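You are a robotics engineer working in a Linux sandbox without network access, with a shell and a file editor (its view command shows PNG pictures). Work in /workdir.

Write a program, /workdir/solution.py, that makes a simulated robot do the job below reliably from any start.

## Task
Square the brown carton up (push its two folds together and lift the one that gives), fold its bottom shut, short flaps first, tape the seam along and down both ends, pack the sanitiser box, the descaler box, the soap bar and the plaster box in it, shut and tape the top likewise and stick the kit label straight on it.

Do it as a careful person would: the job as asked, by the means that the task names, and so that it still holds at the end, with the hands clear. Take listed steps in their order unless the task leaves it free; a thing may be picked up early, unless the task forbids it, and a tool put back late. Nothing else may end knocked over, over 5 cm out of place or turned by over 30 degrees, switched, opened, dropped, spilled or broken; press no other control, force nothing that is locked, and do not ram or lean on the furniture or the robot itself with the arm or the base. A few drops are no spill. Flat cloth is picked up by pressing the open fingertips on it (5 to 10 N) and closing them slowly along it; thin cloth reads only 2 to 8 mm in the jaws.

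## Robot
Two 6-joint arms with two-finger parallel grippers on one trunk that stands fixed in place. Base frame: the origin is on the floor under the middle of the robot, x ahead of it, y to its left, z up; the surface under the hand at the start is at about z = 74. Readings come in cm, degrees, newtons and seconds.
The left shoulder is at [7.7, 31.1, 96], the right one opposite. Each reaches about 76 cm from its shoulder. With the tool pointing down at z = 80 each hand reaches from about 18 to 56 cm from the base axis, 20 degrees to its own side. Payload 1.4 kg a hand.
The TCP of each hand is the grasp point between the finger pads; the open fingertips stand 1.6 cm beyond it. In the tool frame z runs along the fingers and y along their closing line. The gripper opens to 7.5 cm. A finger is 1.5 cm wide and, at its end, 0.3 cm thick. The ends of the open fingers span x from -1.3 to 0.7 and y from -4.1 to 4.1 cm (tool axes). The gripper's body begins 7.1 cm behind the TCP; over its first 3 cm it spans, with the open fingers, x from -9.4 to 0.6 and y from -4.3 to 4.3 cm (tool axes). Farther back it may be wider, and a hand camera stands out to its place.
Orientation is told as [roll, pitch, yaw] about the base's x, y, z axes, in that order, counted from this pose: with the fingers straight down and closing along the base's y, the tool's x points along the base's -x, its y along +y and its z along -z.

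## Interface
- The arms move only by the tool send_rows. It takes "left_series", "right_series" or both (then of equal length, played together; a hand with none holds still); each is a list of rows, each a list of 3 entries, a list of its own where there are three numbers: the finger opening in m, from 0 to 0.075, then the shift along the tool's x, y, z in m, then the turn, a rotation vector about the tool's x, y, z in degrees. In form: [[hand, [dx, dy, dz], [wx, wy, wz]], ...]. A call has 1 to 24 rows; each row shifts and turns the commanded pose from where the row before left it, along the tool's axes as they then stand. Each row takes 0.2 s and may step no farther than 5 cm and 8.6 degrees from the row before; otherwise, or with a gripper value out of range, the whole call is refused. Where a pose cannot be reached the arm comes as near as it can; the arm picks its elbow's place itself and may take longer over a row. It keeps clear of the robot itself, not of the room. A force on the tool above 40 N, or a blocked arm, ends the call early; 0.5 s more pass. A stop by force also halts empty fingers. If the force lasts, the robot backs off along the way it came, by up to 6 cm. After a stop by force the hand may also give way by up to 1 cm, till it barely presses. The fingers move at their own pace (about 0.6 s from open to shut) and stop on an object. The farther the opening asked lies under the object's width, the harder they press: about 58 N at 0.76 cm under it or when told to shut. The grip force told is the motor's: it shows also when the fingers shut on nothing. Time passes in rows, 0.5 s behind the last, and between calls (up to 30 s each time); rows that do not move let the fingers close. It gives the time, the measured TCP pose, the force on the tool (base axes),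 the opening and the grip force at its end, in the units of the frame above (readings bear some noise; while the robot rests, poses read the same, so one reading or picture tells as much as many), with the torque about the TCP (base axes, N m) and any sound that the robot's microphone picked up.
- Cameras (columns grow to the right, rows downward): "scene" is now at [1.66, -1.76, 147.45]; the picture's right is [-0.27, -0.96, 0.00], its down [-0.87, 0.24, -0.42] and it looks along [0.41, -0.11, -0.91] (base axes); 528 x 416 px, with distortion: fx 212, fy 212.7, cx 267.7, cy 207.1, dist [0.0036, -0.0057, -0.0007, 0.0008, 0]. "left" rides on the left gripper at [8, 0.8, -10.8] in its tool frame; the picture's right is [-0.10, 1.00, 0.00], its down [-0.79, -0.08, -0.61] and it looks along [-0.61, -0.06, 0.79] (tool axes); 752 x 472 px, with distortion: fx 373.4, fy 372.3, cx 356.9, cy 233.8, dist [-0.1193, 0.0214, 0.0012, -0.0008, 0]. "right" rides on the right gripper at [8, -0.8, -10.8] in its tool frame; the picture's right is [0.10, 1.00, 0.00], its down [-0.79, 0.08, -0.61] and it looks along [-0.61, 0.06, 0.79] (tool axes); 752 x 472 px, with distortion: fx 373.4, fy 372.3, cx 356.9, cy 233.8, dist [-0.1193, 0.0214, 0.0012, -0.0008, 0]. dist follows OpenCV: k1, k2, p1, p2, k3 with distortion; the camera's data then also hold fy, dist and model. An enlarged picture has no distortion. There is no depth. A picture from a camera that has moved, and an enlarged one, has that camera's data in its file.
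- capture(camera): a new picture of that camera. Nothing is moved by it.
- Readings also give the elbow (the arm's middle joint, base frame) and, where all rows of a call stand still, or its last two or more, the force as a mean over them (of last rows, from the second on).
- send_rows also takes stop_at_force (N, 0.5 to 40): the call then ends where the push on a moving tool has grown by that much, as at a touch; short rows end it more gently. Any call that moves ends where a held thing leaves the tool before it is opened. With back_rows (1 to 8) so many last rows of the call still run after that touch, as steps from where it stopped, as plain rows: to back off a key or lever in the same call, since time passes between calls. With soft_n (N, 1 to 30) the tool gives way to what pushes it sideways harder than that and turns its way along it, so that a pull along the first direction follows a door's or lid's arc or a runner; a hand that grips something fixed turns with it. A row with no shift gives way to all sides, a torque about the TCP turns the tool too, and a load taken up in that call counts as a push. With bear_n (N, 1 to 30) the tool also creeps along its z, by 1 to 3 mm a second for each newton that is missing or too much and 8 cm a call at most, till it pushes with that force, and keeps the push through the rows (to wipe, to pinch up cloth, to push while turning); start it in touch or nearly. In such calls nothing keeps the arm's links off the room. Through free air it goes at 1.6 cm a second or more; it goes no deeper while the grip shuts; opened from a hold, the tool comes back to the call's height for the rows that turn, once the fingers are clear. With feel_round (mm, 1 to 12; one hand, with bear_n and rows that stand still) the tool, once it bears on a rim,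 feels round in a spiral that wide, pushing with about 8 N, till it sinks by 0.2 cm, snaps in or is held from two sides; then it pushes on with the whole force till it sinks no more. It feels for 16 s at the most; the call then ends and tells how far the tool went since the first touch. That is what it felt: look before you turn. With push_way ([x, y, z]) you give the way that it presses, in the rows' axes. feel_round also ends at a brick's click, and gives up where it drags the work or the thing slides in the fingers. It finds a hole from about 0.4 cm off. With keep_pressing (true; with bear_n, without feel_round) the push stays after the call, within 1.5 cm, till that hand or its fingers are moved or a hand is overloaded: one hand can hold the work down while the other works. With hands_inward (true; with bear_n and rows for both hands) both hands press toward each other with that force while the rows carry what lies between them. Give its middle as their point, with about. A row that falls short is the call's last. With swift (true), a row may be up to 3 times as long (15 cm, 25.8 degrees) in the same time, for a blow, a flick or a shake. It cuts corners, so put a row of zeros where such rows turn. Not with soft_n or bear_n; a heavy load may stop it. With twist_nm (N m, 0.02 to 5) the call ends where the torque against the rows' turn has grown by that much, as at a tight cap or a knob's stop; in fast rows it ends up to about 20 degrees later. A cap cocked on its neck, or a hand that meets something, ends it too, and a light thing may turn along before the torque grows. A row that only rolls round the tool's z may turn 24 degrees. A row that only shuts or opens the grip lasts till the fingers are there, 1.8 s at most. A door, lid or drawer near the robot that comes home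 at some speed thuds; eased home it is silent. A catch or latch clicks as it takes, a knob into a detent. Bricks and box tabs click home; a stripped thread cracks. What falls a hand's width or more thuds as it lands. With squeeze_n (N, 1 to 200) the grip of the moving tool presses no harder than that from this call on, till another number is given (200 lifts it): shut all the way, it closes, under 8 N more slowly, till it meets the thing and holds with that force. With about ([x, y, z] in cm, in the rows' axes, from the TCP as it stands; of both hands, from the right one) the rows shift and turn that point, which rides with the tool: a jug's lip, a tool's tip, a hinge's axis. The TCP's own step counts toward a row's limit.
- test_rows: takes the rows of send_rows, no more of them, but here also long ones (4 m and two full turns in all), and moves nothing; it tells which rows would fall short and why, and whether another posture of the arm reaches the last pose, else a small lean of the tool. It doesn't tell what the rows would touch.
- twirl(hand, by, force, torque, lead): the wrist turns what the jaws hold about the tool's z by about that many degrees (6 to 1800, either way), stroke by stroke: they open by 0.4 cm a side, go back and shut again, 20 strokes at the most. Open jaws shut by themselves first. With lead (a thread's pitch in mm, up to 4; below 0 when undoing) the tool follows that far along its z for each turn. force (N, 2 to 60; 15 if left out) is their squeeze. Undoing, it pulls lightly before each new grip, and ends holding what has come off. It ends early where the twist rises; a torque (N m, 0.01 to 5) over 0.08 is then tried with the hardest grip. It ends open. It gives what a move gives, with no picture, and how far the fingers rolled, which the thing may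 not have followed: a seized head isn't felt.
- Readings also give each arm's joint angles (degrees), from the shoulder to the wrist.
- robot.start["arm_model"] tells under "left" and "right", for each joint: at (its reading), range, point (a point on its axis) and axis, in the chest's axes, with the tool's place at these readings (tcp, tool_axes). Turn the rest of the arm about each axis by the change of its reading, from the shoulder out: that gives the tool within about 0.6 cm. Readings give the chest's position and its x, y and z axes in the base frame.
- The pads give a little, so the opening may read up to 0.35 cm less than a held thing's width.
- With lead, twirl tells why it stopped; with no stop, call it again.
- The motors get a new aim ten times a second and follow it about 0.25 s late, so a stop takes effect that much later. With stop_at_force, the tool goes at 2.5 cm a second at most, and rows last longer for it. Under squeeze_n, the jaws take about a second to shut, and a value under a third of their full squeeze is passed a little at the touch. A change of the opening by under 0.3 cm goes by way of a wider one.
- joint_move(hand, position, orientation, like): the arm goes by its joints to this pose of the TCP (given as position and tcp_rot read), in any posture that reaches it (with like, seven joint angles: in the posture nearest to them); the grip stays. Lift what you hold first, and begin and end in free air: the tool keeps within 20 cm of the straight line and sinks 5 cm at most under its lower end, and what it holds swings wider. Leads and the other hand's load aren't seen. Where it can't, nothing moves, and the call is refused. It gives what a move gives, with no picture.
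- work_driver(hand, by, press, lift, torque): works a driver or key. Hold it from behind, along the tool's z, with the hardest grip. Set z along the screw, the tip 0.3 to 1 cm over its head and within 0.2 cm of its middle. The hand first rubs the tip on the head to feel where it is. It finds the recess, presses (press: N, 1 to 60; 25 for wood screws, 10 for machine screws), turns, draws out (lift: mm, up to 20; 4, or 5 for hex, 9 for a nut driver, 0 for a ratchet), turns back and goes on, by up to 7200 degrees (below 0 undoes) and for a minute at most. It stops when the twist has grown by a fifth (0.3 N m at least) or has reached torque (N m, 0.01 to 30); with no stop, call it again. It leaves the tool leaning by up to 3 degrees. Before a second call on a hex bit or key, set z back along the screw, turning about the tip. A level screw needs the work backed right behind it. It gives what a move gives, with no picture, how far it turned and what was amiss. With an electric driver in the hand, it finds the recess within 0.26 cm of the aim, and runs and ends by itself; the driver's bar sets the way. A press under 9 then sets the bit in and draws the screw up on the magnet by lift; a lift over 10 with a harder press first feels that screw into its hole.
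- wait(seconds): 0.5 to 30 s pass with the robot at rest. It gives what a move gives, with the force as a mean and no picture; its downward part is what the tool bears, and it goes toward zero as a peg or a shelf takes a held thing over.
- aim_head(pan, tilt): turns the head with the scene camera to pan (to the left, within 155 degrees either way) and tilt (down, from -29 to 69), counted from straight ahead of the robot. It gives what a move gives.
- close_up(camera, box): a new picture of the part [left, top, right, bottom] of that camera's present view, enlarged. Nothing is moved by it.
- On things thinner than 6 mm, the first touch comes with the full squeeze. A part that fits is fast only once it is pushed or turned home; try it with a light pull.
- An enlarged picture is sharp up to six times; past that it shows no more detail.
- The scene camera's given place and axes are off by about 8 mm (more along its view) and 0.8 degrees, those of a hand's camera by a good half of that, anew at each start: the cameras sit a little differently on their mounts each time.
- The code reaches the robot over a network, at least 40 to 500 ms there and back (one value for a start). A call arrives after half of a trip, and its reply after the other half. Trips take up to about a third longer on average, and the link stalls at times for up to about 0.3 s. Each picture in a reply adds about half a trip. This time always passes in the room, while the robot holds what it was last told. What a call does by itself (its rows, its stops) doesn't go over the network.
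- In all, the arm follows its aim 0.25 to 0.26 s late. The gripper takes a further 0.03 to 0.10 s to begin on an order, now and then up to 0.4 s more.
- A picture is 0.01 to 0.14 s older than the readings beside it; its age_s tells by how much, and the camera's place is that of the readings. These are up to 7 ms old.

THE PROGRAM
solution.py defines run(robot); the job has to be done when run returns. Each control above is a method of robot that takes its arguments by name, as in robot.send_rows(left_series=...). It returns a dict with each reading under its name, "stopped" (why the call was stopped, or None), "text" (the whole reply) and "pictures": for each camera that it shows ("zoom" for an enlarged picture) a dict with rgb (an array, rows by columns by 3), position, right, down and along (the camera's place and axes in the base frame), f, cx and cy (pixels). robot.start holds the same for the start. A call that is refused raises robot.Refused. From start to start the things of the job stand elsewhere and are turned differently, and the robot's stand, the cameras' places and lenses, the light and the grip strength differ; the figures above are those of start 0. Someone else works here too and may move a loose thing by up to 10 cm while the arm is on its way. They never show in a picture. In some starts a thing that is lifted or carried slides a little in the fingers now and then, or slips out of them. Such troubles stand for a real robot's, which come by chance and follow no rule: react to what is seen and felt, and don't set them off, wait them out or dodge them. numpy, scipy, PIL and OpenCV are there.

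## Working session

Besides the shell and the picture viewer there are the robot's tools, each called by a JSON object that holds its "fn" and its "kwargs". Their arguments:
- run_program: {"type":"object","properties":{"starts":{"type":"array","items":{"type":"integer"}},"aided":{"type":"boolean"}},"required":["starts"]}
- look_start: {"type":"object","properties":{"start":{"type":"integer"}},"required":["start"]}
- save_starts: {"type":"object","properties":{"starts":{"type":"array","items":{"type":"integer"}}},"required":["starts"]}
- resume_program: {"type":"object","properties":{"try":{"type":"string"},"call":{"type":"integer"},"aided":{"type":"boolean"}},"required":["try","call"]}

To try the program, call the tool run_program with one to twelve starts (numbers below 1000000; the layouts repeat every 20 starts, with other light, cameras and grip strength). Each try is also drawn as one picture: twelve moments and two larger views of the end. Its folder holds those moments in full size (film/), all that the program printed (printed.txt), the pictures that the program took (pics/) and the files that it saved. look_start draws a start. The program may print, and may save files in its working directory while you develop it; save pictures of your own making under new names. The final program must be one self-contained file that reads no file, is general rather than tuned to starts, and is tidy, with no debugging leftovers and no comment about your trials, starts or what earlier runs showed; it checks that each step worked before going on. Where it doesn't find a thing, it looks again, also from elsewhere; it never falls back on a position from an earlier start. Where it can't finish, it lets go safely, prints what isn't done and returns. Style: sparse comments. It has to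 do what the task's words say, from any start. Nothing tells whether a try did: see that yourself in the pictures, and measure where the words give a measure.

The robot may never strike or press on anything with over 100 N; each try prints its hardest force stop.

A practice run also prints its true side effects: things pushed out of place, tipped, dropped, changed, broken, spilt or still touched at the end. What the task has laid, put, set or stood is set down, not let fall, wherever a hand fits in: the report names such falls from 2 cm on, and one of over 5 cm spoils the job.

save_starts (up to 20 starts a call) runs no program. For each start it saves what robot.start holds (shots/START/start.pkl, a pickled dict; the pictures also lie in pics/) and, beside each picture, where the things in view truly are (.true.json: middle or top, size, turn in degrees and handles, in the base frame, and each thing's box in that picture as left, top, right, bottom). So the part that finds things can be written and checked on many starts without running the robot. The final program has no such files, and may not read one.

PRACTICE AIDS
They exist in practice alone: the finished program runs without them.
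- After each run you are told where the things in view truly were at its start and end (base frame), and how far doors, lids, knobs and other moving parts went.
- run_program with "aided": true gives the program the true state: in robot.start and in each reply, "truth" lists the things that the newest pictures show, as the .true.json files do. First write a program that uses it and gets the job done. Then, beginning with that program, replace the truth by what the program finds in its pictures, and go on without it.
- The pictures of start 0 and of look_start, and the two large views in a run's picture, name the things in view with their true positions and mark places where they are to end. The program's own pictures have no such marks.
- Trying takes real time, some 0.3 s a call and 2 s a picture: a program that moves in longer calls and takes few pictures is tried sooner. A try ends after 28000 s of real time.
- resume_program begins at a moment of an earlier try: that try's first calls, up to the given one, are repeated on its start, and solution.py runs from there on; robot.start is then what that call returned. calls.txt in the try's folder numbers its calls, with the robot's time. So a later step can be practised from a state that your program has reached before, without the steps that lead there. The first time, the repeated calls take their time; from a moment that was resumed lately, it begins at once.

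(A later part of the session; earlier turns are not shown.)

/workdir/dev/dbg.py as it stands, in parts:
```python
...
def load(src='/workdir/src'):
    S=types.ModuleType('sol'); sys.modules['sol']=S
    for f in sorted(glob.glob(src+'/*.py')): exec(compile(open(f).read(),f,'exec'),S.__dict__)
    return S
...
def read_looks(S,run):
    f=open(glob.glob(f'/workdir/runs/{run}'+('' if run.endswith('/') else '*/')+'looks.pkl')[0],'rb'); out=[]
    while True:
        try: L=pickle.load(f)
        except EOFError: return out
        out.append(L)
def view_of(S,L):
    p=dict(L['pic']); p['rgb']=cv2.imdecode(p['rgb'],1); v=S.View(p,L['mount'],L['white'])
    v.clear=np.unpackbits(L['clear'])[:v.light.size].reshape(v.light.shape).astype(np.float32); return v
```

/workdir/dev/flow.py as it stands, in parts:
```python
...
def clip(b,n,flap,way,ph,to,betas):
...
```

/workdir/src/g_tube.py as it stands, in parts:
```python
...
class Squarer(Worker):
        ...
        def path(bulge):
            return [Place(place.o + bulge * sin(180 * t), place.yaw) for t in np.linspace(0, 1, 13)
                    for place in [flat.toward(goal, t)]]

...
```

```bash
cd /workdir && cat src/h_flaps.py src/i_tape.py
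```

```text
# ---------------------------------------------------------------- flaps

class Flap:
    """A flap at the carton's upper end, about one point of its hinge."""

    def __init__(self, carton, side, shift=0.0):
        self.inward = (carton.u, -carton.v, -carton.u, carton.v)[side]
        half, self.along, drop = (SHORT, carton.u, 0) if side % 2 else (LONG, carton.v, 0.35)
        self.hinge = carton(0, 0, carton.rim - drop) + shift * self.along - half * self.inward

    def out(self, angle):
        return self.inward * sin(angle) + Z * cos(angle)

    def normal(self, angle):
        return self.out(angle + 90)

    def point(self, angle, r, gap=0.0):
        return self.hinge + r * self.out(angle) - gap * self.normal(angle)

    def angle(self, fingertip):
        inward, up = (fingertip - self.hinge) @ self.inward, fingertip[2] - self.hinge[2]
        return np.degrees(np.arctan2(inward, up) + np.arcsin(0.5 / max(1, np.hypot(inward, up))))

    def pinch(self, slant, angle, back=0.0, force=ZERO, grip=None, facing=1):
        R = frame(self.along * sin(slant) - self.out(angle) * cos(slant), -facing * self.along)
        p = self.point(angle, 4.6 + back / 3) - back * R[:, 2]
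        return Way(p, R, force, np.cross(self.hinge - p, force), grip)

    def approach(self, axes, angle):
        return [tip(self.point(angle, r, 3), axes(angle), grip=0) for r in (9, 5.3)]

    def stroke(self, axes, start, end):
        return self.approach(axes, start) + [tip(self.point(a, 5.3), axes(a)) for a in np.linspace(start, end, 5)]

    def retreat(self, axes, angle):
        path = ((90, 5.3, 0.5), (75, 5.3, 1.5), (45, 5.3, 3.5), (20, 8, 3)) if angle >= 90 else ((0, 5.3, 2), (-10, 8, 3))
        return [tip(self.point(*at), axes(at[0])) for at in path]


def leaning(along, azimuth, first, last=None):
    """Tool axes for each angle of a flap, with the lean going from a first to a last one."""
    return lambda angle: lean(Rz(azimuth) @ along, np.interp(angle, (10, 70), (first, last or first)), -along)


def steady(R):
    return lambda angle: R


class Folder(Squarer):
    """Folds the flaps of the standing carton, and moves it or turns it over."""

    SHUT = 77
    SLANTS = (0, 0.55), (0.25, 0.5), (0.4, 0.4), (0.5, 0.3), (0.25, 0.9), (0.8, 0.6), (0.8, 1.2), (1.4, 1.4)

    def see_standing(self, **options):
        """Sees the carton, and first brings it back if it has left its spot."""
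        self.park()
        for _ in range(3):
            carton = self.see_carton(**options)
            if norm(carton.o - self.spot.o) < 3.5 and abs(wrap(carton.yaw - self.spot.yaw)) < 9:
                return carton
            upright = [side for side in (PORT, FAR, STARBOARD) if abs(carton.flaps[side]) < 35]
            if upright:
                self.drag(upright)
            else:
                self.carry()
        raise Trouble('the carton does not stay on its spot')

    def drag(self, sides):
        """Slides the carton onto its spot by one of these flaps."""
        carton = self.carton

        def ways(side, slant, facing):
            flaps = [Flap(carton.changed(carton.toward(self.spot, t)), side) for t in (0, 0, 0.25, 0.5, 0.75, 1, 1)]
            return [flap.pinch(slant, carton.flaps[side], back, grip=grip, facing=facing)
                    for flap, back, grip in zip(flaps, (7, 0, 0, 0, 0, 0, 7), (4, 4, 0, 0, 0, 0, 4))]
        name, *grasp = max(itertools.product(HANDS, sides, (0, 20, -20, 40, -40, 55), (1, -1)),
                           key=lambda option: self.ease(option[0], ways(*option[1:]), ('carton', 'arm')))
        before, first, *carried, after = ways(*grasp)
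        self.travel(name, before)
        self.confirm_carton()
        self.go(name, first, step=2)
        self.settle(name)
        self.set_grip(name, 0, squeeze_n=200)
        self.go(name, [raised(way, 0.4) for way in carried], step=1.2, hold=2)
        self.set_grip(name, 4)
        self.go(name, after, step=2)
        self.keep(carton.changed(self.spot))
        self.park(name)

    def carry(self, over=False):
        """Lifts the carton between two fingertips and sets it on its spot; spinning them turns it over."""
        carton = self.carton
        height = 11 if carton.stance == INVERTED else 6
        rolls = np.linspace(-98, 98, 5) if over else [0]
        places = [carton.toward(self.spot, t) for t in (0.33, 0.67, 1)]
        if over:
            path = ([(carton, 17, roll) for roll in rolls] + [(place, 15, rolls[-1]) for place in places]
                    + [(self.spot, 6, rolls[-1])])
        else:
            path = [(place, height + 1.2, 0) for place in [carton] + places] + [(self.spot, height - 0.3, 0)]

        def way(name, slant, place, z, roll, force=7.5, gap=0.0):
            arm = self.hands[name].arm
            point, inward = place(0, -arm.side * (7.35 + gap), z), arm.side * place.v
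            R = frame(inward + slant[0] * place.u - slant[1] * Z, -X)
            for _ in range(4):
                R = R @ Rz(arm.side * (roll - arm.solve(point - 1.4 * R[:, 2], R)[0][5]))
            return tip(point, R, force * inward, 0)
        first, last = (carton, height, rolls[0]), path[-1]
        slants = {name: self.choose(name, self.SLANTS,
                                    lambda slant: [way(name, slant, place, z, 0.8 * roll) for place, z, roll in [first] + path],
                                    ('carton', 'arm')) for name in HANDS}

        def both(*stations, **options):
            self.move(**{name: [way(name, slants[name], *station) for station in stations] for name in HANDS}, **options)
        for name in HANDS:
            self.travel(name, way(name, slants[name], carton, height + 4, rolls[0], 0, 6))
        self.confirm_carton()
        both((*first, 0, 3), step=2)
        self.settle(*HANDS)
        both((*first, 0), step=1)
        both(first, step=0.7, hold=2)
        both(path[0], step=1)
        for station in path[1:len(rolls)]:
            both(station, step=2)
        both(*path[len(rolls):], step=1, hold=1)
        both((*last, 0), step=1)
        both((*last, 0, 4), (self.spot, last[1] + 5, last[2], 0, 6.5), step=1.5)
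        self.keep(Carton(UPRIGHT, (*self.spot.o[:2], self.spot.yaw, 90, 0, 0, 0, 0)) if over else carton.changed(self.spot))
        self.park()

    def turn_over(self):
        self.park()
        guesses = [Carton(stance, (*self.carton.values[:3], 90, *[angle] * 4))
                   for stance, angle in ((INVERTED, 90), (UPRIGHT, 0))]
        if self.see_carton(*guesses).stance == INVERTED:
            self.see_standing()
            self.carry(over=True)
            if self.see_carton(self.carton, guesses[0].changed(self.spot)).stance != UPRIGHT:
                raise Trouble('the carton has not turned over')

    @contextlib.contextmanager
    def holding(self, name, side, bent):
        """Holds the carton by one flap, and gives the way that does so against a force."""
        flap, angle = Flap(self.carton, side, 2 if side == PORT else -1), self.carton.flaps[side]
        pinch, slants = flap.pinch, (40, 50, 60) if side == PORT else (20, 30, 40, 50)
        slant = self.choose(name, slants, lambda slant: [pinch(slant, angle, 7), pinch(slant, bent)], ('carton', 'arm'))
        self.travel(name, pinch(slant, angle, 7, grip=4))
        self.confirm_carton()
        self.go(name, pinch(slant, angle), step=2)
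        self.settle(name)
        self.set_grip(name, 0, squeeze_n=200)
        self.go(name, pinch(slant, bent, force=-5 * Z), step=1)
        self.refit(self.carton.changed(flaps={side: bent}))
        yield lambda force: pinch(slant, bent, force=force - 5 * Z)
        self.park(OTHER[name])
        self.go(name, pinch(slant, bent))
        self.set_grip(name, 4)
        self.go(name, pinch(slant, bent, 7), step=2)
        self.park(name)

    def press(self, name, flap, axes, angle, end, force, brace, r=5.3):
        """Bends a flap stage by stage, harder where it lags, while the other hand takes up the push."""
        for _ in range(12):
            goal, way = min(angle + 24, end), min(90, angle + 14)
            point = flap.point(goal, np.interp(goal, (90, 130), (r, r - 1)), 0.5)
            self.move(step=0.6, **{name: tip(point, axes(goal), force * flap.normal(way)),
                                   OTHER[name]: brace(force * cos(way))})
            now = flap.angle(self.hands[name].fingertip)
            if now > end - 5 or 136 < now < angle + 1:
                return
            if now < min(angle + 10, end):
                force += 1.2
            angle = max(now, angle)
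        if angle < end - 20:
            raise Trouble('a flap does not give')

    def fold(self, name, flap, options, start, end, hold, force=4.5, seconds=5):
        axes = self.choose(name, options, lambda axes: flap.stroke(axes, start, end), ('carton', 'arm'))
        above, behind = flap.approach(axes, start)
        self.travel(name, above)
        self.go(name, behind, step=2)
        self.settle(name)
        self.go(name, tip(flap.point(start, 5.3, 0.5), axes(start)), step=1)
        self.press(name, flap, axes, start if start < -25 else max(0, start), end, force,
                   lambda push: hold(-push * flap.inward))
        self.call('wait', seconds=seconds)
        self.go(name, flap.retreat(axes, end), step=1.5)

    def splay(self):
        """Bends the near flap outward, to make room for the hand in the carton."""
        ranges = {NEAR: (-90, 10), FAR: (-15, 15)}
        carton = self.see_standing(flaps=ranges)
        if carton.flaps[NEAR] < -55:
            return
        with self.holding(RIGHT, FAR, 0) as hold:
            flap = Flap(self.carton, NEAR)
            flap.inward = -flap.inward
            self.fold(LEFT, flap, [leaning(-carton.v, 0, angle) for angle in (20, 30, 40)], -carton.flaps[NEAR], 110,
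                      lambda force: hold(force / 2 - 4 * Z))
            self.keep(self.carton.changed(flaps={NEAR: -72}))
        if self.see_carton(flaps=ranges).flaps[NEAR] > -55:
            raise Trouble('the near flap has not bent outward')

    def start_near_flap(self):
        """Bends the near flap halfway in; from then on it keeps the walls square."""
        ranges = {NEAR: (-90, 90), PORT: (-50, 10), FAR: (-15, 15)}
        carton = self.see_standing(flaps=ranges)
        angle, u, v = carton.flaps[NEAR], carton.u, carton.v
        if angle > 30:
            return
        with self.holding(RIGHT, FAR, 0) as hold:
            if angle < -25:
                options = [steady(lean(Rz(azimuth) @ u, slant, v)) for slant, azimuth in ((52, -15), (58, -25))]
                self.fold(LEFT, Flap(self.carton, NEAR, 2), options, angle, 30, hold, force=3.5)
                self.keep(self.carton.changed(flaps={NEAR: 0}))
            self.fold(LEFT, Flap(self.carton, NEAR), [leaning(u, -15, 52, 40), leaning(u, -25, 55, 45)], -5, 125, hold)
            self.keep(self.carton.changed(flaps={NEAR: 70}))
        if self.see_carton(flaps=ranges).flaps[NEAR] < 30:
            raise Trouble('the near flap has not bent inward')

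    def shut_short_flaps(self):
        """Bends both short flaps far down into the carton, so that they spring back no more than level."""
        ranges = {NEAR: (55, 100), PORT: (-50, 10), FAR: (-15, 100)}
        carton = self.see_standing(flaps=ranges)
        far, u = carton.flaps[FAR], carton.u
        with self.holding(LEFT, PORT, -30 if carton.stance == INVERTED else -15) as hold:
            self.fold(RIGHT, Flap(self.carton, NEAR), [leaning(u, 15, 15)], 60, 150, hold, seconds=12)
            self.keep(self.carton.changed(flaps={NEAR: 88}))
            if far < self.SHUT:
                options = [leaning(u, azimuth, slant, 24) for slant, azimuth in ((30, 0), (38, 8), (45, 12), (52, 15))]
                self.fold(RIGHT, Flap(self.carton, FAR), options, far - 10, 150, hold, seconds=12)
                self.keep(self.carton.changed(flaps={FAR: 88}))
        if min(self.see_carton(flaps=ranges).flaps[[NEAR, FAR]]) < self.SHUT:
            raise Trouble('a short flap stands too high')

    def bend_long_flap(self, name):
        """Bends the long flap on this hand's side down, with the other hand against the opposite wall."""
        other, ranges = OTHER[name], {PORT: (-50, 80), STARBOARD: (-20, 80)}
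        carton = self.see_standing(flaps=ranges)
        u, v, sides = carton.u, carton.v, {LEFT: PORT, RIGHT: STARBOARD}
        flap, opposite = Flap(carton, sides[name], -2), Flap(carton, sides[other], -2)
        start = carton.flaps[sides[name]] - 10
        if start > 28:
            return
        options = {LEFT: [frame(-k * v + j * u - Z, -u) for k, j in ((0.6, 0.7), (0.7, 1), (0.9, 1.3))],
                   RIGHT: [frame(0.6 * v + 0.25 * u - Z, -X)]}

        def wall(R, force=0.0, gap=0.6, z=-1.2):
            return tip(opposite.point(0, z, gap), R, force * opposite.inward, 0)
        axes = self.choose(name, map(steady, options[name]), lambda axes: flap.stroke(axes, start, 90), ('carton', 'arm'))
        R = self.choose(other, options[other], lambda R: [wall(R, 0, 5, 7), wall(R)], ('carton', 'arm'))
        above, behind = flap.approach(axes, start)
        self.travel(name, above)
        self.travel(other, wall(R, 0, 6, 8))
        self.confirm_carton()
        self.move(step=2, **{name: behind, other: wall(R, 0, 4)})
        self.settle(*HANDS)
        self.move(step=1, **{name: tip(flap.point(start, 5.3, 0.5), axes(0)), other: wall(R)})
        self.press(name, flap, axes, start + 15, 90, 6.5, lambda push: wall(R, push), r=5.8)
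        self.call('wait', seconds=3)
        self.move(step=1.5, **{name: flap.retreat(axes, 90), other: [wall(R, 0, 4)] * 3 + [wall(R, 0, 6, 7)]})
        self.keep(carton.changed(flaps={sides[name]: 52}))
        self.park()
        if self.see_carton(flaps=ranges).flaps[sides[name]] < 38:
            raise Trouble('a long flap has not bent down')


# ---------------------------------------------------------------- taping

class Grasp(namedtuple('Grasp', 'p R')):
    """The tool's pose in the axes of the gun that it holds."""

    WEIGHT = 4.5 * Z

    def lying(self, place, z=0.0, load=0, grip=None):
        return Way(place(0, 0, GUN_HEIGHT + z) + place.R @ self.p, place.R @ self.R, load * self.WEIGHT,
                   load * np.cross(7 * place.u, self.WEIGHT), grip)

    def rolling(self, roller, along, pitch, force=ZERO):
        """The way that has the roller at a point, with the gun pitched down ahead by this angle."""
        axes = frame(np.cross(along, Z), along * cos(pitch) - Z * sin(pitch))
        arm = axes @ (GUN_ROLLER - self.p)
        return Way(roller - arm, axes @ self.R, force + self.WEIGHT,
                   np.cross(arm, force) + np.cross(6 * axes[:, 0], self.WEIGHT))

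    def points(self, hand, points):
        """Where points of the gun are, by the hand's readings."""
        return hand.p + (points - self.p) @ self.R @ hand.R.T

    def balls(self):
        balls = np.array([(-3.5, 0, 0, 2), (1, 0, 0, 2), (12.7, 2.6, 0, 5.6), (19, -0.5, 0, 3), (23, -2.5, 0, 2.6)])
        return np.c_[(balls[:, :3] - self.p) @ self.R, balls[:, 3]]


SHIFTING = Grasp(vec(2, 0, -0.7), lean(X, 10, -X))
TAPING = Grasp(vec(4, 0, -0.7), lean(X, 25, X))


class Taper(Folder):
    """Tapes the seam with the gun in the right hand, while the left one holds the long flaps down."""

    STEEP, SHALLOW, PUSH = 70, 44, 5.3

    def __init__(self, robot):
        super().__init__(robot)
        self.home = None

    def gun_ease(self, place, grasp):
        ways = [grasp.lying(place, z, grip=5) for z in (0, 10 if grasp is TAPING else 6)]
        return self.ease(RIGHT, ways, ('table', 'gun', 'arm'))

    def choose_rest(self):
        """A place for the gun from which it can be taken the right way round for taping."""
        zone = [self.spot.block((-14, 17), (-13, 10), (0, 9))]

        def free(place):
            outline = np.vstack([place.outline((-6.2, 7), (-1.5, 1.5), 3), place.outline((7, 24.6), (-4.6, 8), 3)])
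            return min(gaps(np.c_[outline, np.zeros(len(outline))], zone).min(), self.gap(outline, ('gun', 'stand')) - 2,
                       self.inside(place(2, 0)) - 3, 3) - 0.1 * norm(place.o - self.gun.o) - 0.02 * place.yaw
        places = [Place((x, y), yaw) for x in range(26, 51, 3) for y in range(-72, -41, 3) for yaw in range(20, 101, 10)]
        return max(sorted(places, key=free)[-250:], key=lambda place: 3 * free(place) + min(
            10, self.gun_ease(place, SHIFTING), self.gun_ease(place, TAPING)))

    def take_gun(self, grasp, height):
        gun = self.gun
        self.travel(RIGHT, grasp.lying(gun, 8, grip=5))
        self.confirm('tape gun', find_gun, gun, vec(20, 20, 0))
        self.move(right=grasp.lying(gun, 5))
        self.settle(RIGHT)
        self.move(right=grasp.lying(gun), step=1.5)
        self.settle(RIGHT)
        self.set_grip(RIGHT, 0, squeeze_n=200)
        if not 1.7 < self.right.opening < 2.8:
            raise Trouble("the gun's handle is not in the jaws")
        del self.things['gun']
        self.loads[RIGHT] = grasp.balls()
        self.rescue = lambda: self.put_gun(grasp, gun)
        self.move(right=grasp.lying(gun, height, 1), step=1.5, hold=1)

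    def put_gun(self, grasp, place):
        if self.right.opening > 1.2:
            height = np.clip(self.right.goal.p[2] - grasp.lying(place).p[2], 3, 12)
            self.travel(RIGHT, grasp.lying(place, height, 1), ('table',) * int(height < 5), step=2)
            self.move(right=grasp.lying(place, 2, 1), step=1.5)
            self.settle(RIGHT)
            self.move(right=[grasp.lying(place, 0, 1), grasp.lying(place)], step=0.7, hold=1)
            self.set_grip(RIGHT, 5)
            self.move(right=grasp.lying(place, 8))
        self.rescue, self.loads[RIGHT] = None, self.loads[RIGHT][:0]
        self.keep_gun(place)
        self.park(RIGHT)

    def shift_gun(self, place):
        self.take_gun(SHIFTING, 3)
        self.put_gun(SHIFTING, place)
        if norm(self.see_gun().o - place.o) > 2.5 or abs(wrap(self.gun.yaw - place.yaw)) > 12:
            raise Trouble('the gun does not lie where it should')

    def ready_gun(self):
        self.park()
        if self.gun_ease(self.see_gun(), TAPING) < 4:
            self.home = self.home or self.gun
            self.shift_gun(self.choose_rest())

    def return_gun(self):
        if self.home:
            self.park()
            self.see_gun()
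            if norm(self.gun.o - self.home.o) > 2.5 or abs(wrap(self.gun.yaw - self.home.yaw)) > 12:
                self.shift_gun(self.home)

    def hold_flaps(self):
        """Presses both long flaps shut, with one finger on each."""
        carton = self.carton
        way = Rz(-15) @ carton.u

        def fingers(z, force=0.0):
            return tip(carton(-4, 0, carton.top + 0.15 + z), lean(way, 45, -way), -force * Z, 6)
        self.travel(LEFT, fingers(9))
        self.confirm_carton()
        self.move(left=fingers(6))
        self.settle(LEFT)
        self.move(left=[fingers(3, 3), fingers(0, 12), fingers(0, 17)], step=1, hold=2)
        self.keep(carton.changed(flaps=enumerate([90] * 4)))

    def change_hold(self):
        """Takes the left hand out of the gun's way, to the edge of its own flap."""
        carton = self.carton

        def finger(R, z, force=0.0):
            return tip(carton(1, 5, carton.top + z), R, -force * Z, 0)
        R = self.choose(LEFT, [frame(j * carton.u - k * carton.v - Z, -carton.u)
                               for k, j in ((0.8, 0.5), (1, 0.8), (1.3, 1.1))],
                        lambda R: [finger(R, 0), finger(R, 4)], ('carton', 'arm'))
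        p = self.left.goal.p
        self.move(left=[Way(p), Way(p + 2 * Z - carton.u), Way(p + 3 * Z + 6 * carton.v)], step=1.5)
        self.move(left=[finger(R, 3), finger(R, 0), finger(R, 0, 14)], step=1.5)

    def sight_gun(self, grasp):
        return grasp

    def run_tape(self):
        """Rolls a strip up the far wall, along the seam and down the near wall, and cuts it there."""
        carton, grasp, steep, shallow = self.carton, TAPING, self.STEEP, self.SHALLOW
        u = carton.u

        def at(a, z, pitch, force=ZERO):
            return grasp.rolling(carton(a, 0, carton.top + z), u, pitch, force)

        def roll(*ways, step=0.7, hold=0):
            self.move(right=ways, step=step, hold=hold)
            a, _, z = carton.local(grasp.points(self.right, GUN_ROLLER))
            return a, z - carton.top
        self.travel(RIGHT, at(15, 1, steep), step=2, hold=2)
        grasp = self.sight_gun(grasp)
        roll(at(14, -3, steep), at(13, -4.2, steep), step=1.5, hold=2)
        self.settle(RIGHT)
        self.sounds, push = '', self.PUSH
        far, _ = roll(at(11.65, -4.2, steep), at(11.65, -4.2, steep, -push * u), step=0.4, hold=3)
        far = np.clip(far, 9.5, 14)
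        roll(at(far, -4.2, steep, -push * u), step=0.4, hold=3)
        roll(at(far, -2.5, steep, -push * u), step=0.4)
        far = min(far, roll(at(far, -0.5, steep, -push * u), step=0.4)[0])
        a, _ = roll(at(far, 2, steep, -3 * u), step=0.4, hold=1)
        _, z = roll(at(min(a, far - 2.5), 1.3, steep, -6 * Z), step=0.5, hold=1)
        _, z = roll(at(far - 4.5, np.clip(z, -1, 3.5), steep, -6 * Z), step=0.5, hold=1)
        level = np.clip(z, -1, 3.5)
        self.change_hold()
        roll(at(far - 13, level, 55, -6 * Z))
        level = np.clip(roll(at(far - 19, level, shallow, -6 * Z))[1], -1, 3.5)
        if not any(roll(at(a, level, shallow, -5 * Z), hold=1)[1] < level - 0.7 for a in far - np.arange(19.7, 26, 0.7)):
            raise Trouble('the roller has not come to the near edge')
        near = far - 23.3
        roll(at(near, level - 1.3, shallow, 2 * u - 3 * Z), at(near, level - 2.5, shallow, push * u))
        roll(at(near, level - 6, shallow, push * u), step=0.5, hold=2)
        roll(at(near, level - 6, shallow + 10, push * u))
        roll(at(near - 2, level - 5, shallow + 6), step=1)
        roll(at(near - 3, 5, 60), step=1)

    def tape(self):
        self.ready_gun()
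        self.see_standing(flaps={PORT: (30, 90), STARBOARD: (30, 90)})
        gun = self.gun
        self.take_gun(TAPING, 12)
        self.hold_flaps()
        self.run_tape()
        self.move(left=[Way(self.left.goal.p), Way(self.left.goal.p + 6 * Z + 6 * self.carton.v)], step=1.5)
        self.park(LEFT)
        self.put_gun(TAPING, gun)
        self.see_carton()
```

```bash
cd /workdir && cat src/j_pack.py src/k_job.py; cat tools/go.sh dev/dbg.py dev/hook.py tools/log.sh tools/dry.py
```

```text
# ---------------------------------------------------------------- packing and labelling

def on_good(good, shift, slant, up=0.0, grip=None):
    return Way(good(shift, 0, good.floor + good.size[2] - 0.2 + up), lean(good.u, slant, -good.u), grip=grip)


class Packer(Taper):
    """Packs the goods two by two, and sticks the label on."""

    SLOTS = {'sanitiser box': (2.2, 1), 'descaler box': (2.6, -1), 'soap bar': (-5.9, -1), 'plaster box': (-6.1, 1)}

    def packing_grasp(self, good):
        """Each box is held at the end that will be nearer to the carton's middle."""
        return (1.5 - good.size[0] / 2, 10) if self.SLOTS[good.name][0] > 0 else (good.size[0] / 2 - 1.7, 6)

    def good_ease(self, name, good, *grasp):
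        return self.ease(name, [on_good(good, *grasp, up, 7) for up in (0, 7)], ('table', 'arm', good.name))

    def ends(self, good):
        return [Good(good.name, good.o, good.yaw + turn, good.floor) for turn in (0, 180)]

    def take_good(self, name, good, *grasp):
        hand = self.hands[name]
        self.travel(name, on_good(good, *grasp, 7, 7))
        self.confirm(good.name, lambda view: find_good(view, good.name, good.floor), good, vec(9, 9, 0))
        self.go(name, on_good(good, *grasp, 3), step=2)
        self.settle(name)
        self.go(name, on_good(good, *grasp), step=1)
        self.settle(name)
        self.set_grip(name, 0, squeeze_n=20)
        self.go(name, on_good(good, *grasp), hold=2)
        if abs(hand.opening - good.size[1] + 0.1) > 0.5:
            raise Trouble(f'the {good.name} is not in the jaws')
        way = on_good(good, *grasp)
        self.loads[name] = np.array([np.r_[(good.middle + a * good.u - way.p) @ way.R, 2.6] for a in (-2, 2)])
        del self.things[good.name]
        self.rescue = lambda: self.put_good(name, good, *grasp)
        self.go(name, on_good(good, *grasp, 7), step=2)

    def put_good(self, name, good, *grasp):
        if self.hands[name].opening > 3:
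            self.travel(name, on_good(good, *grasp, 7))
            self.go(name, on_good(good, *grasp, 2), step=2)
            self.settle(name)
            self.go(name, on_good(good, *grasp, -0.2), step=1, hold=1)
            self.set_grip(name, 7)
            self.go(name, on_good(good, *grasp, 7))
        self.rescue, self.loads[name] = None, self.loads[name][:0]
        self.keep_good(good)
        self.park(name)

    def relay(self, good):
        """The left hand sets a box down where the right one can take it."""
        grasps = [(end, slant) for slant in (0, 10, -10, 20, -20, 30, -30, 40, -40) for end in self.ends(good)]
        good, slant = max(grasps, key=lambda grasp: min(8, self.good_ease(LEFT, grasp[0], 0, grasp[1])))

        def free(place):
            outline = place.outline((-4.5, 4.5), (-4.2, 4.2), 1)
            return min(self.room(outline, (good.name,)), self.inside(outline), 3)

        def worth(place):
            return min(9, 4 * free(place), self.good_ease(LEFT, place, 0, slant), max(
                self.good_ease(RIGHT, end, *self.packing_grasp(end)) for end in self.ends(place)))
        places = [Good(good.name, (x, y), yaw, 0) for x in range(22, 48, 3) for y in range(-10, 12, 3)
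                  for yaw in range(-40, 41, 20)]
        place = max((place for place in places if free(place) > 0), default=None,
                    key=lambda place: worth(place) - 0.05 * norm(place.o - vec(33, 2, TABLE)))
        if place is None:
            raise Trouble('there is no room to hand a box over')
        self.take_good(LEFT, good, 0, slant)
        self.put_good(LEFT, place, 0, slant)
        return self.see_good(good.name, 0)

    def packed(self, name):
        """Whether a box shows in the carton."""
        carton = self.carton
        view = self.look(carton.middle, vec(13, 13, 5))
        mouth = view.cover([cuboid(carton(0, 0, carton.rim), carton.R, vec(9.7, 6.7, 0))])
        return any(area > 6 for area, _ in view.blobs(view.tint(GOODS[name][0]) * mouth, TABLE + 3, 2.6))

    def pack(self, name):
        carton = self.see_standing()
        if name not in self.things and self.packed(name):
            return
        good = self.see_good(name, self.goods[name].floor)
        shift, slant = self.packing_grasp(good)
        if max(self.good_ease(RIGHT, end, shift, slant) for end in self.ends(good)) < 6:
            good = self.relay(good)
        good = max(self.ends(good), key=lambda end: self.good_ease(RIGHT, end, shift, slant))
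        a, row = self.SLOTS[name]
        entry = min(a, -2.5 - shift)

        def inside(a, aside, up):
            box = Good(name, carton(a, 3.1 * row * aside), carton.yaw, 0.8 + 0.4 * aside + up)
            way, tilt = on_good(box, shift, slant), rot((13 if a > 0 else 12) * row * aside * carton.u)
            return Way(box.middle + tilt @ (way.p - box.middle), tilt @ way.R)
        self.take_good(RIGHT, good, shift, slant)
        self.travel(RIGHT, inside(entry, 0, 20))
        self.confirm_carton()
        self.move(right=inside(entry, 0, 17), step=2)
        self.settle(RIGHT)
        self.move(right=[inside(entry, 0, 7), inside(entry, 1, 4.3)], step=1)
        self.settle(RIGHT)
        self.move(right=[inside(entry, 1, 1), inside(a, 1, 1)], step=1, hold=1)
        self.move(right=inside(a, 1, -0.3), step=0.7, hold=1)
        self.rescue, self.loads[RIGHT] = None, self.loads[RIGHT][:0]
        self.set_grip(RIGHT, good.size[1] + 1.2)
        self.move(right=[inside(a, 1, 4.3), inside(entry, 0, 7)], step=1)
        self.move(right=inside(entry, 0, 19), step=2)
        self.park()
        self.see_carton()
        if not self.packed(name):
            raise Trouble(f'the {name} does not show in the carton')

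    def stick_label(self):
        """The left hand lays the label beside the seam, and the right one presses it on."""
        carton = self.see_standing()
        feeder, row = self.see_label(), -3.6

        def pinch(place, a, b, z, pitch, side, grip=None):
            return tip(place(a, b, z), frame(place.u * cos(pitch) - Z * sin(pitch), side * place.v), grip=grip)
        pitch, side = self.choose(LEFT, list(itertools.product((20, 26, 32, 40), (1, -1))), lambda option: [
            pinch(feeder, -9, 0, LABEL_HEIGHT, *option, 3), pinch(feeder, -3.2, 0, LABEL_HEIGHT, *option),
            pinch(carton, -3.2, row, carton.top + 1, option[0] + 8, option[1])], ('feeder', 'carton', 'arm'))
        self.travel(LEFT, pinch(feeder, -9, 0, LABEL_HEIGHT, pitch, side, 3), hold=1)
        self.settle(LEFT)
        self.move(left=pinch(feeder, -3.2, 0, LABEL_HEIGHT, pitch, side), step=1)
        self.settle(LEFT)
        self.set_grip(LEFT, 0, squeeze_n=200)
        self.move(left=[pinch(feeder, a, 0, LABEL_HEIGHT + z, pitch, side)
                        for a, z in ((-3.4, 1), (-4, 2.5), (-5, 4.5), (-7, 7.5))], step=0.7)

        def laying(a, z):
            return pinch(carton, a, row, carton.top + z, pitch + 8, side)

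        def arc(angle):
            return laying(4.5 - 7.7 * cos(angle), 7.7 * sin(angle))
        self.travel(LEFT, laying(-3.2, 8.4))
        self.settle(LEFT)
        self.confirm_carton()
        self.move(left=raised(arc(35), 1.5), step=1.5)
        self.settle(LEFT)
        self.move(left=[arc(angle) for angle in (35, 25, 15, 7)], step=0.5, hold=1)

        def finger(R, a, b, z, force=0.0):
            return tip(carton(a, row + b, carton.top + z), R, -force * Z, 0)

        def dab(a, b):
            self.move(right=[finger(R, a, b, 1.5), finger(R, a, b, 0), finger(R, a, b, 0, 5.5)], step=1, hold=2)

        def lift(by):
            self.move(right=[Way(self.right.goal.p), Way(self.right.goal.p + by * Z)], step=1.5)
        R = self.choose(RIGHT, [frame(k * carton.v + j * carton.u - Z, x) for k in (0.3, 0.6, 1) for j in (-0.3, 0, 0.3)
                                for x in (-carton.u, carton.u, -carton.v)],
                        lambda R: [finger(R, a, 0, z) for a in (3, 0) for z in (0, 4)], ('carton',))
        self.travel(RIGHT, finger(R, 2.5, 0, 4))
        self.settle(RIGHT)
        dab(2.5, 0)
        lift(1.5)
        dab(0, 0)
        self.set_grip(LEFT, 0.8)
        self.move(left=laying(-6, 1.2), step=0.5, hold=1)
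        self.move(left=laying(-12, 5), step=1)
        self.park(LEFT)
        for spot in (-2, 0), (-3.7, 2), (-3.7, -2), (0, -2), (3.7, -2), (3.7, 2), (0, 2):
            lift(1.5)
            dab(*spot)
        lift(5)
        self.park()
        self.see_carton()


# ---------------------------------------------------------------- the job

def plan(job):
    """The parts of the job in their order, each with its steps."""
    shut = [(job.start_near_flap,), (job.shut_short_flaps,), (job.bend_long_flap, LEFT), (job.bend_long_flap, RIGHT)]
    return ([('find the things', [(job.survey,), (job.choose_spot,)]),
             ('square the carton up', [(job.crack,), (job.square,), (job.stand,)]),
             ('fold the bottom shut', shut), ('tape the bottom', [(job.tape,)]),
             ('turn the carton over', [(job.turn_over,), (job.splay,)])]
            + [(f'pack the {name}', [(job.pack, name)]) for name in GOODS]
            + [('fold the top shut', shut), ('tape the top', [(job.tape,)]),
               ('stick the label on', [(job.stick_label,)]), ('put the tape gun back', [(job.return_gun,)])])


def run(robot):
    job = Packer(robot)
    parts = plan(job)
    try:
        while parts:
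            for step in parts[0][1]:
                job.insist(*step)
            del parts[0]
        print('The carton is packed, taped and labelled.')
    except Trouble as trouble:
        with contextlib.suppress(Trouble):
            job.insist(job.return_gun, tries=1)
            del parts[-1]
        print(f"Stopped: {trouble}. Not done: {', '.join(words for words, _ in parts)}.")
#!/bin/bash
# go.sh last "verbose steps": write the dev runner as solution.py
cat > /workdir/solution.py <<E
import sys
sys.path.insert(0,'/workdir/dev')
import dbg
def run(robot): dbg.run(robot,${1:-99},'$2'.split(),__import__('hook').hook)
E
# development only: runs src/*.py with logging, step marks and resume
import json, glob, pickle, os, sys, types, copy, time, traceback, numpy as np, cv2
import warnings; warnings.simplefilter("ignore",UserWarning)
np.set_printoptions(precision=1,suppress=True,linewidth=220)
def load(src='/workdir/src'):
    S=types.ModuleType('sol'); sys.modules['sol']=S
    for f in sorted(glob.glob(src+'/*.py')): exec(compile(open(f).read(),f,'exec'),S.__dict__)
    return S
def names(truth): return {t['name'].replace('brown carton','').strip() or 'C':t for t in truth or []}
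def carton_error(S,c,T):
    "mean offset of the true hinges in the carton's place, yaw error, true corner, true flaps by side"
    pan=c.panels(); n=len(pan)//4; H=[pan[n*k+1][0]+pan[n*k+1][1]/2 for k in range(4)]; d=[]; F=[None]*4; dy=[]
    for k,t in T.items():
        if 'flap' not in k: continue
        p=np.array(t['pivot'])
        if (p-c.middle)@c.axes[:,2]<0: continue
        long='front' in k or 'back' in k
        s=min((1,3) if long else (0,2),key=lambda s:S.norm(p-H[s])); d.append(c.R.T@(p-H[s])); F[s]=round(t['now'])
        if long: dy.append(S.wrap(S.bearing(t['axis'])-c.yaw,180))
    lw=T.get('left wall',{}).get('now'); bw=T.get('back wall',{}).get('now'); lw=lw if lw is not None else None if bw is None else 180-bw
    return (np.mean(d,0) if d else np.full(3,np.nan)),(np.mean(dy) if dy else np.nan),lw,F
def true_pose(S,T):
    import dbg_old
    try: c,R=dbg_old.pose(T); return f'C{c} {S.wrap(S.bearing(R[:,0]),180):.0f} up{R[:,1].round(1)}'
    except Exception: return ''
def run(robot,last=99,verbose=(),hook=None):
    S=load(); log=open('log.txt','w'); looks=open('looks.pkl','wb'); G=types.SimpleNamespace(n=0,step='',T={},clock=0,k=0,i=0)
    def P(*a): print(*a,file=log,flush=True)
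    S.print=lambda *a:(P('!!',*a),print(*a)); S.P=P; S.G=G
    def wrap(cls,name):
        def deco(f):
            old=getattr(cls,name); new=lambda s,*a,**k:f(old,s,*a,**k); new.__name__=name; setattr(cls,name,new)
        return deco
    @wrap(S.Body,'call')
    def _(old,s,c,**k):
        r=old(s,c,**k); G.n+=1; G.clock=r.get('clock',G.clock)
        if r.get('truth') is not None: G.T=names(r['truth'])
        for l in r.get('text','').split('\n'):
            if l.startswith('heard'): P('   ',G.n,l[:80])
        return r
    @wrap(S.Body,'play')
    def _(old,s,plans,**o):
        try: return old(s,plans,**o)
        finally:
            if G.step in verbose or s.reply.get('stopped'):
                for n,pl in plans.items():
                    h=s.hands[n]; w=pl[-1][0]; c=s.carton.local if s.carton and s.carton.stance!='lying' else (lambda p:p)
                    P('  ',G.n,n[0].upper(),c(w.p),'err',c(h.p)-c(w.p),S.rotvec(h.R@w.R.T).round(),'F',h.force.round(),'o',h.opening,
                      *([' '.join(''.join(w[0] for w in k.split())+'=%.0f'%t['now'] for k,t in G.T.items() if 'now' in t and abs(t['now'])>4),true_pose(S,G.T)] if n==list(plans)[0] and s.carton else []))
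    @wrap(S.Watcher,'look')
    def _(old,s,c,h):
        v=old(s,c,h); p=dict(v.picture); p['rgb']=cv2.imencode('.png',p['rgb'])[1]; G.k+=1
        pickle.dump(dict(k=G.k,n=G.n,i=G.i,step=G.step,by=sys._getframe(2).f_code.co_name,pic=p,mount=s.mount,white=s.white,clear=np.packbits(v.clear>0),T=G.T,carton=s.carton,
                         hands={n:(h.p,h.R,h.opening) for n,h in s.hands.items()}),looks); looks.flush()
        return v
    def tell(s,c,tag):
        d,dy,lw,F=carton_error(S,c,G.T)
        P(f'   {tag}#{G.k} {c.stance[:3]}',c.values.round().astype(int),f'm={s.match:.2f}',*(['err',d,round(dy,1) if dy==dy else '',lw,F] if G.T else []))
    for name,tag in ('see_flat','flat'),('see_carton','see'),('refit','refit'):
        @wrap(S.Watcher,name)
        def _(old,s,*a,tag=tag,**k):
            c=old(s,*a,**k); tell(s,c,tag); return c
    @wrap(S.Watcher,'seek')
    def _(old,s,what,*a,**k):
        f=old(s,what,*a,**k); key={'tape gun':'red tape gun','label':'kit label'}.get(what,what); t=G.T.get(key)
        if what!='flat carton': P(f'   {what}#{G.k}',f.o[:2],round(f.yaw),*(['err',(np.array(t.get('handles',[t['centre']])[0])-f.o)[:2],round(S.wrap(t['yaw']+90*(what=='label')-f.yaw,180))] if t else []))
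        return f
    @wrap(S.Folder,'press')
    def _(old,s,name,flap,*a,**k):
        try: return old(s,name,flap,*a,**k)
        finally: h=s.hands[name]; P('   press',name[0],round(flap.angle(h.fingertip)),'r',round(S.norm(h.fingertip-flap.hinge),1),'f',round(S.norm(h.goal.force),1),*carton_error(S,s.carton,G.T))
    if hook: hook(S,G,P,wrap)
    job=S.Packer(robot); first=0; r=robot.start; states={}
    if r['clock']>0:
        found=[(f,st) for f in sorted(glob.glob('/workdir/runs/*/states.pkl'),key=os.path.getmtime,reverse=True)[:40] for key,st in pickle.load(open(f,'rb')).items()
               if abs(key[0]-r['clock'])<20 and (np.allclose(key[1],r['left_position']+r['right_position'],atol=.6) if 'left_position' in r else True)]
        f,(first,G.n,d)=min(found,key=lambda x:abs(x[1][2]['clock']-r['clock'])); job.__dict__.update(d); P('resumed',f,first)
    steps=[s for _,part in S.plan(job) for s in part]
    for G.i,step in list(enumerate(steps))[first:last+1]:
        G.step=step[0].__name__; P('==',G.i,G.step,*step[1:],'call',G.n,'t',round(G.clock)); t0=time.time()
        try: job.insist(*step)
        except S.Trouble as t: P('GAVE UP',t); return
        except Exception: P(traceback.format_exc()); return
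        job.call('wait',seconds=.5)
        d={k:v for k,v in job.__dict__.items() if k not in('robot','reply','rescue')}; d['clock']=G.clock
        w=d['whole']=copy.copy(d['whole']); w.__dict__={k:v for k,v in w.__dict__.items() if k in('size','f','centre','eye','R')}
        states[(G.clock,tuple(job.left.p)+tuple(job.right.p))]=pickle.loads(pickle.dumps((G.i+1,G.n,d))); pickle.dump(states,open('states.pkl','wb'))
    P('== end call',G.n,'t',round(G.clock))
def read_looks(S,run):
    f=open(glob.glob(f'/workdir/runs/{run}'+('' if run.endswith('/') else '*/')+'looks.pkl')[0],'rb'); out=[]
    while True:
        try: L=pickle.load(f)
        except EOFError: return out
        out.append(L)
def view_of(S,L):
    p=dict(L['pic']); p['rgb']=cv2.imdecode(p['rgb'],1); v=S.View(p,L['mount'],L['white'])
    v.clear=np.unpackbits(L['clear'])[:v.light.size].reshape(v.light.shape).astype(np.float32); return v
import numpy as np
def hook(S,G,P,wrap):
    def gun(s,grasp,tag):
        t=G.T.get('red tape gun')
        if not t: return P('   gun',tag,'unseen')
        est=grasp.points(s.right,np.array([[0,0,0],[9.4,1.7,0]])); c=s.carton
        d=[c.R.T@(np.array(p)-e) for p,e in zip((t['handles'][0],t['centre']),est)]
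        P('   gun',tag,'err handle',d[0],'centre',d[1],'roller b',round(d[0][1]+(d[1][1]-d[0][1])*23.3/9.4,1),t['yaw'],t['tilt'])
    @wrap(S.Taper,'sight_gun')
    def _(old,s,grasp,*a,**k):
        s.look(grasp.points(s.right,S.vec(12,0,0)),S.vec(12,12,8)); gun(s,grasp,f'#{G.k} before'); g=old(s,grasp,*a,**k)
        if g is not grasp: gun(s,g,'after')
        G.grasp=g; return g
    @wrap(S.Body,'move')
    def _(old,s,*a,**k):
        import sys
        old(s,*a,**k)
        if sys._getframe(2).f_code.co_name=='roll' and getattr(S,'ROLL',1):
            import dbg
            c=s.carton; h=s.right; g=G.grasp; goal=h.goal.p+(S.GUN_ROLLER-g.p)@g.R@h.goal.R.T; t=G.T.get('red tape gun'); tb=''
            if t: a0,a1=c.local(t['handles'][0]),c.local(t['centre']); tb=round(a0[1]+(a1[1]-a0[1])*23.3/9.4,1)
            P('    roll',c.local(goal)[::2]-(0,c.top),'is',c.local(g.points(h,S.GUN_ROLLER))-(0,0,c.top),'true b',tb,'carton',dbg.carton_error(S,c,G.T)[0])
#!/bin/bash
# log.sh [n]: logs of the last n runs
for d in $(ls -dtr /workdir/runs/* | tail -${1:-1}); do echo "## $(basename $d)"; grep -v -e "${X:-^$}" $d/log.txt | sed 's/  */ /g;s/\[ /[/g;s/ \]/]/g;s/None/-/g'; done
# dry.py starts... : runs the whole plan with ideal arms and true places; prints tight spots
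import sys,pickle,os,json,glob,time,traceback,numpy as np
sys.path.insert(0,'/workdir/dev'); import dbg
S=dbg.load(); globals().update({k:v for k,v in S.__dict__.items() if not k.startswith('__')})
EDGE={3:32}; LAST=int(os.environ.get('LAST',99)); FIRST=int(os.environ.get('FIRST',0))
class Robot:
    Refused=RuntimeError
    def __init__(s,st): s.start=st
    def send_rows(s,left_series=None,right_series=None,**k):
        for g,d,w in (left_series or [])+(right_series or []): assert norm(d)<=.05 and norm(w)<=8.6 and 0<=g<=.075,(g,d,w)
        return dict(text='',stopped=None)
    def __getattr__(s,n): return lambda **k:dict(text='')
points=Grasp.points
class Dry(Packer):
    def survey(s):
        T=s.T; s.move(**{n:h.swing(s.PARK[n]) for n,h in s.hands.items()})
        y=T['C']['yaw']; s.keep(Carton(LYING,(*(vec(*T['C']['centre'])+7.17*Rz(y)@X)[:2],y,3.5,0,0,0,0)))
        g=T['red tape gun']; s.keep_gun(Place(g['handles'][0],g['yaw'])); l=T['kit label']; s.label=Place(l['centre'],l['yaw']+90); s.see_label()
        for n in GOODS: s.keep_good(Good(n,T[n]['centre'],T[n]['yaw'],BOARD))
        s.edge=Place((EDGE.get(s.k,22),0),0); s.things['wall']=[Place((60,s.gun.o[1]-27),-90).block((0,30),(-80,80),(0,120))]
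    def seek(s,what,find,half,last=None,views=()): return last
    def see_carton(s,*guesses,flaps=(),corners=()):
        c=s.carton
        if s.stepname=='crack': c=c.changed(flaps={PORT:-25})
        return s.keep(c)
    def refit(s,c,flaps=()): return s.keep(c)
    def confirm(s,*a): pass
    def confirm_carton(s): pass
    def sight_gun(s,grasp,*a): return grasp
    def packed(s,n): return n not in s.things
    def take_good(s,n,good,*g): s.width=good.size[1]; super().take_good(n,good,*g)
    def take_gun(s,*a): s.width=2.17; super().take_gun(*a)
    def travel(s,n,way,skip=(),**o):
        s.skip=skip; super().travel(n,way,skip,**o); s.skip=None
    def play(s,plans,**o):
        super().play(plans,**o); s.rows+=len(next(iter(plans.values())))
        for n,pl in plans.items():
            h=s.hands[n]; w=pl[-1][0]; h.p,h.R=w.p,w.R; h.q=h.arm.solve(w.p,w.R)[0]; h.opening=max(w.grip,s.width if w.grip==0 and (len(s.loads[n]) or sys._getframe(3).f_code.co_name.startswith('take') or h.opening>1 and sys._getframe(2).f_code.co_name.startswith(('take','go'))) else 0)
            if sys._getframe(2).f_code.co_name=='roll' and s.carton.local(points(TAPING,h,GUN_ROLLER))[0]<-11.5: h.p=h.p-Z
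            qs,rooms=zip(*[h.arm.solve(e[0].p,e[0].R) for e in pl]); by=[f.name for f in traceback.extract_stack() if '/src/' in f.filename and f.name not in('move','go','play','insist','set_grip','both','roll')][-2:]
            def note(what,v): key=(s.stepname,'/'.join(b for b in by if b!=s.stepname),n[0],what); s.notes[key]=min(v,s.notes.get(key,99))
            if min(rooms)<2: note('room',min(rooms))
            keys=[k for k,b in s.things.items() for _ in b]+['arm']; g=s.clearance(n,qs,max(w.grip,h.opening))
            for k,v in zip(keys,g):
                trav=s.skip is not None and k not in s.skip
                if k=='stand' and v<0 or k=='arm' and v<-2.5 and len(plans)==1 or k not in('stand','arm') and v<((1.5 if k=='carton' else .5) if trav else -9 if k in('carton','table') or by[-1].startswith(('take','put','stick')) and k not in('wall','leaflet') else .3): note(k,v)
def one(k):
    st=pickle.load(open(f'/workdir/shots/{k}/start.pkl','rb')); T={}
    for f in glob.glob(f'/workdir/shots/{k}/pics/*.true.json'): T|=dbg.names(json.load(open(f))['things'])
    for f in glob.glob(f'/workdir/runs/094_start{k}/data.pkl'): T|=pickle.load(open(f,'rb'))['truth']
    for f in glob.glob(f'/workdir/dev/truth{k}.pkl'): T|=pickle.load(open(f,'rb'))
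    miss=[n for n in ['C','red tape gun','kit label',*GOODS] if n not in T]
    if miss:
        T2=dbg.names(json.load(open('/workdir/shots/2/pics/000_scene.true.json'))['things']); T2['red tape gun']=dict(handles=[[38,-55,77]],yaw=0)
        if 'C' in miss: return print(k,'missing',miss)
        T=T2|T
    s=Dry(Robot(st)); s.T,s.k,s.notes,s.skip,s.width,s.rows=T,k,{},None,0,0; t0=time.time(); slides=[]
    sl=s.slide; s.slide=lambda g:(slides.append((g.o[:2].round().tolist(),g.yaw)),sl(g))
    for i,step in enumerate([x for _,p in plan(s) for x in p][:LAST+1]):
        s.stepname=step[0].__name__
        if i==FIRST: s.notes={}
        try: step[0](*step[1:])
        except Trouble as t: print(k,'TROUBLE',i,s.stepname,t,[f.name for f in traceback.extract_tb(t.__traceback__)][1:-2]); break
    print(k,'spot',s.spot.o[:2],round(s.spot.yaw),'slides',len(slides),slides[:1],'rows',s.rows,f'{time.time()-t0:.0f}s',*(['guessed',miss] if miss else []))
    if s.notes: print('    ','; '.join(f"{' '.join(filter(None,key))} {v:.1f}" for key,v in s.notes.items()))
for k in sys.argv[1:]: one(int(k))
```

```bash
cd /workdir && cat tools/t3.py tools/looks.py; ls runs | tail -25; cat > /tmp/c1.py <<'E'
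import sys,glob,numpy as np,cv2
sys.path.insert(0,'/workdir/dev'); import dbg
S=dbg.load()
tiles=[]
for d in sorted(glob.glob('/workdir/runs/099_start*')):
    Ls=[L for L in dbg.read_looks(S,d.split('/')[-1]+'/') if L['by']=='calibrate']
    row=[]
    for L in Ls[:6]:
        v=dbg.view_of(S,L); im=np.clip(v.rgb*1.6,0,1)**.8
        row.append(cv2.resize((im[...,::-1]*255).astype(np.uint8),(200,158)))
    while len(row)<6: row.append(0*row[0])
    tiles.append(np.hstack(row))
cv2.imwrite('/workdir/view/a.png',np.vstack(tiles[:7]))
E
python /tmp/c1.py
```

```text
import sys; sys.path.insert(0,'/workdir/tools'); from looks import *
ims=[]
for k in sys.argv[1:]:
    Ls=[L for L in dbg.read_looks(S,f'099_start{k}/') if L['by']=='calibrate']
    for i,L in enumerate(Ls[:6]):
        v=dbg.view_of(S,L); v.clear[:]=1; p,R,_=L['hands'][HANDS[i%2]]; q=find_fingertip(v,p,R,3.5); im=draw(v,None,f'{k}:{i}')
        hull=lambda d,c:cv2.polylines(im,[cv2.convexHull((v.project(p+FINGERTIP@R.T)+d).astype(np.int32))],True,c,3)
        hull(0,(0,255,255))
        if q is not None: hull(q-v.project(p),(255,255,0))
        ims.append(im)
show(ims,6,220)
# looks.py run cols k... : sheet of saved looks with the hidden parts tinted and the true/kept carton drawn
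import sys; sys.path.insert(0,'/workdir/dev'); import dbg; S=dbg.load(); globals().update({k:v for k,v in S.__dict__.items() if not k.startswith('__')})
def show(ims,cols,w=None,name='a'):
    ims=[i if i.ndim==3 else np.dstack([i]*3) for i in ims]; ims=[i if i.dtype==np.uint8 else (np.clip(i,0,1)*255).astype(np.uint8) for i in ims]
    w=w or min(528,1400//cols); ims=[cv2.resize(i,(w,w*i.shape[0]//i.shape[1]),interpolation=cv2.INTER_AREA) for i in ims]; h=max(i.shape[0] for i in ims)
    A=np.zeros((h*((len(ims)+cols-1)//cols),w*cols,3),np.uint8)
    for n,i in enumerate(ims): A[n//cols*h:n//cols*h+i.shape[0],n%cols*w:n%cols*w+w]=i
    cv2.imwrite(f'/workdir/view/{name}.png',A[...,::-1])
def draw(v,c=None,tag='',col=(255,255,0)):
    im=(np.clip(v.rgb*1.2,0,1)*255).astype(np.uint8); im[...,2][v.clear==0]//=2
    if c:
        p,w=c.lines(v.eye,c.panels())
        for a,b in zip(v.project(p-w/4),v.project(p+w/4)): cv2.line(im,a.round().astype(int).tolist(),b.round().astype(int).tolist(),col,1)
    cv2.putText(im,tag,(5,24),0,.8,(255,0,0),2); return im
if __name__=='__main__':
    Ls=dbg.read_looks(S,sys.argv[1]); ims=[]
    for k in sys.argv[3:]:
        bare=k.endswith('b'); k=int(k.rstrip('b')); k=k if k>0 else len(Ls)+1+k
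        ims.append(draw(dbg.view_of(S,Ls[k-1]),None if bare else Ls[min(k,len(Ls)-1)]['carton'],f"{k} {Ls[k-1]['by']}"))
    show(ims,int(sys.argv[2]))
093_start2
094_start1
094_start11
094_start12
094_start14
094_start15
094_start19
094_start3
094_start5
094_start7
094_start9
095_start2
096_start2
097_start2
098_start2
099_start0
099_start10
099_start13
099_start16
099_start17
099_start18
099_start4
099_start6
099_start7
099_start8
```

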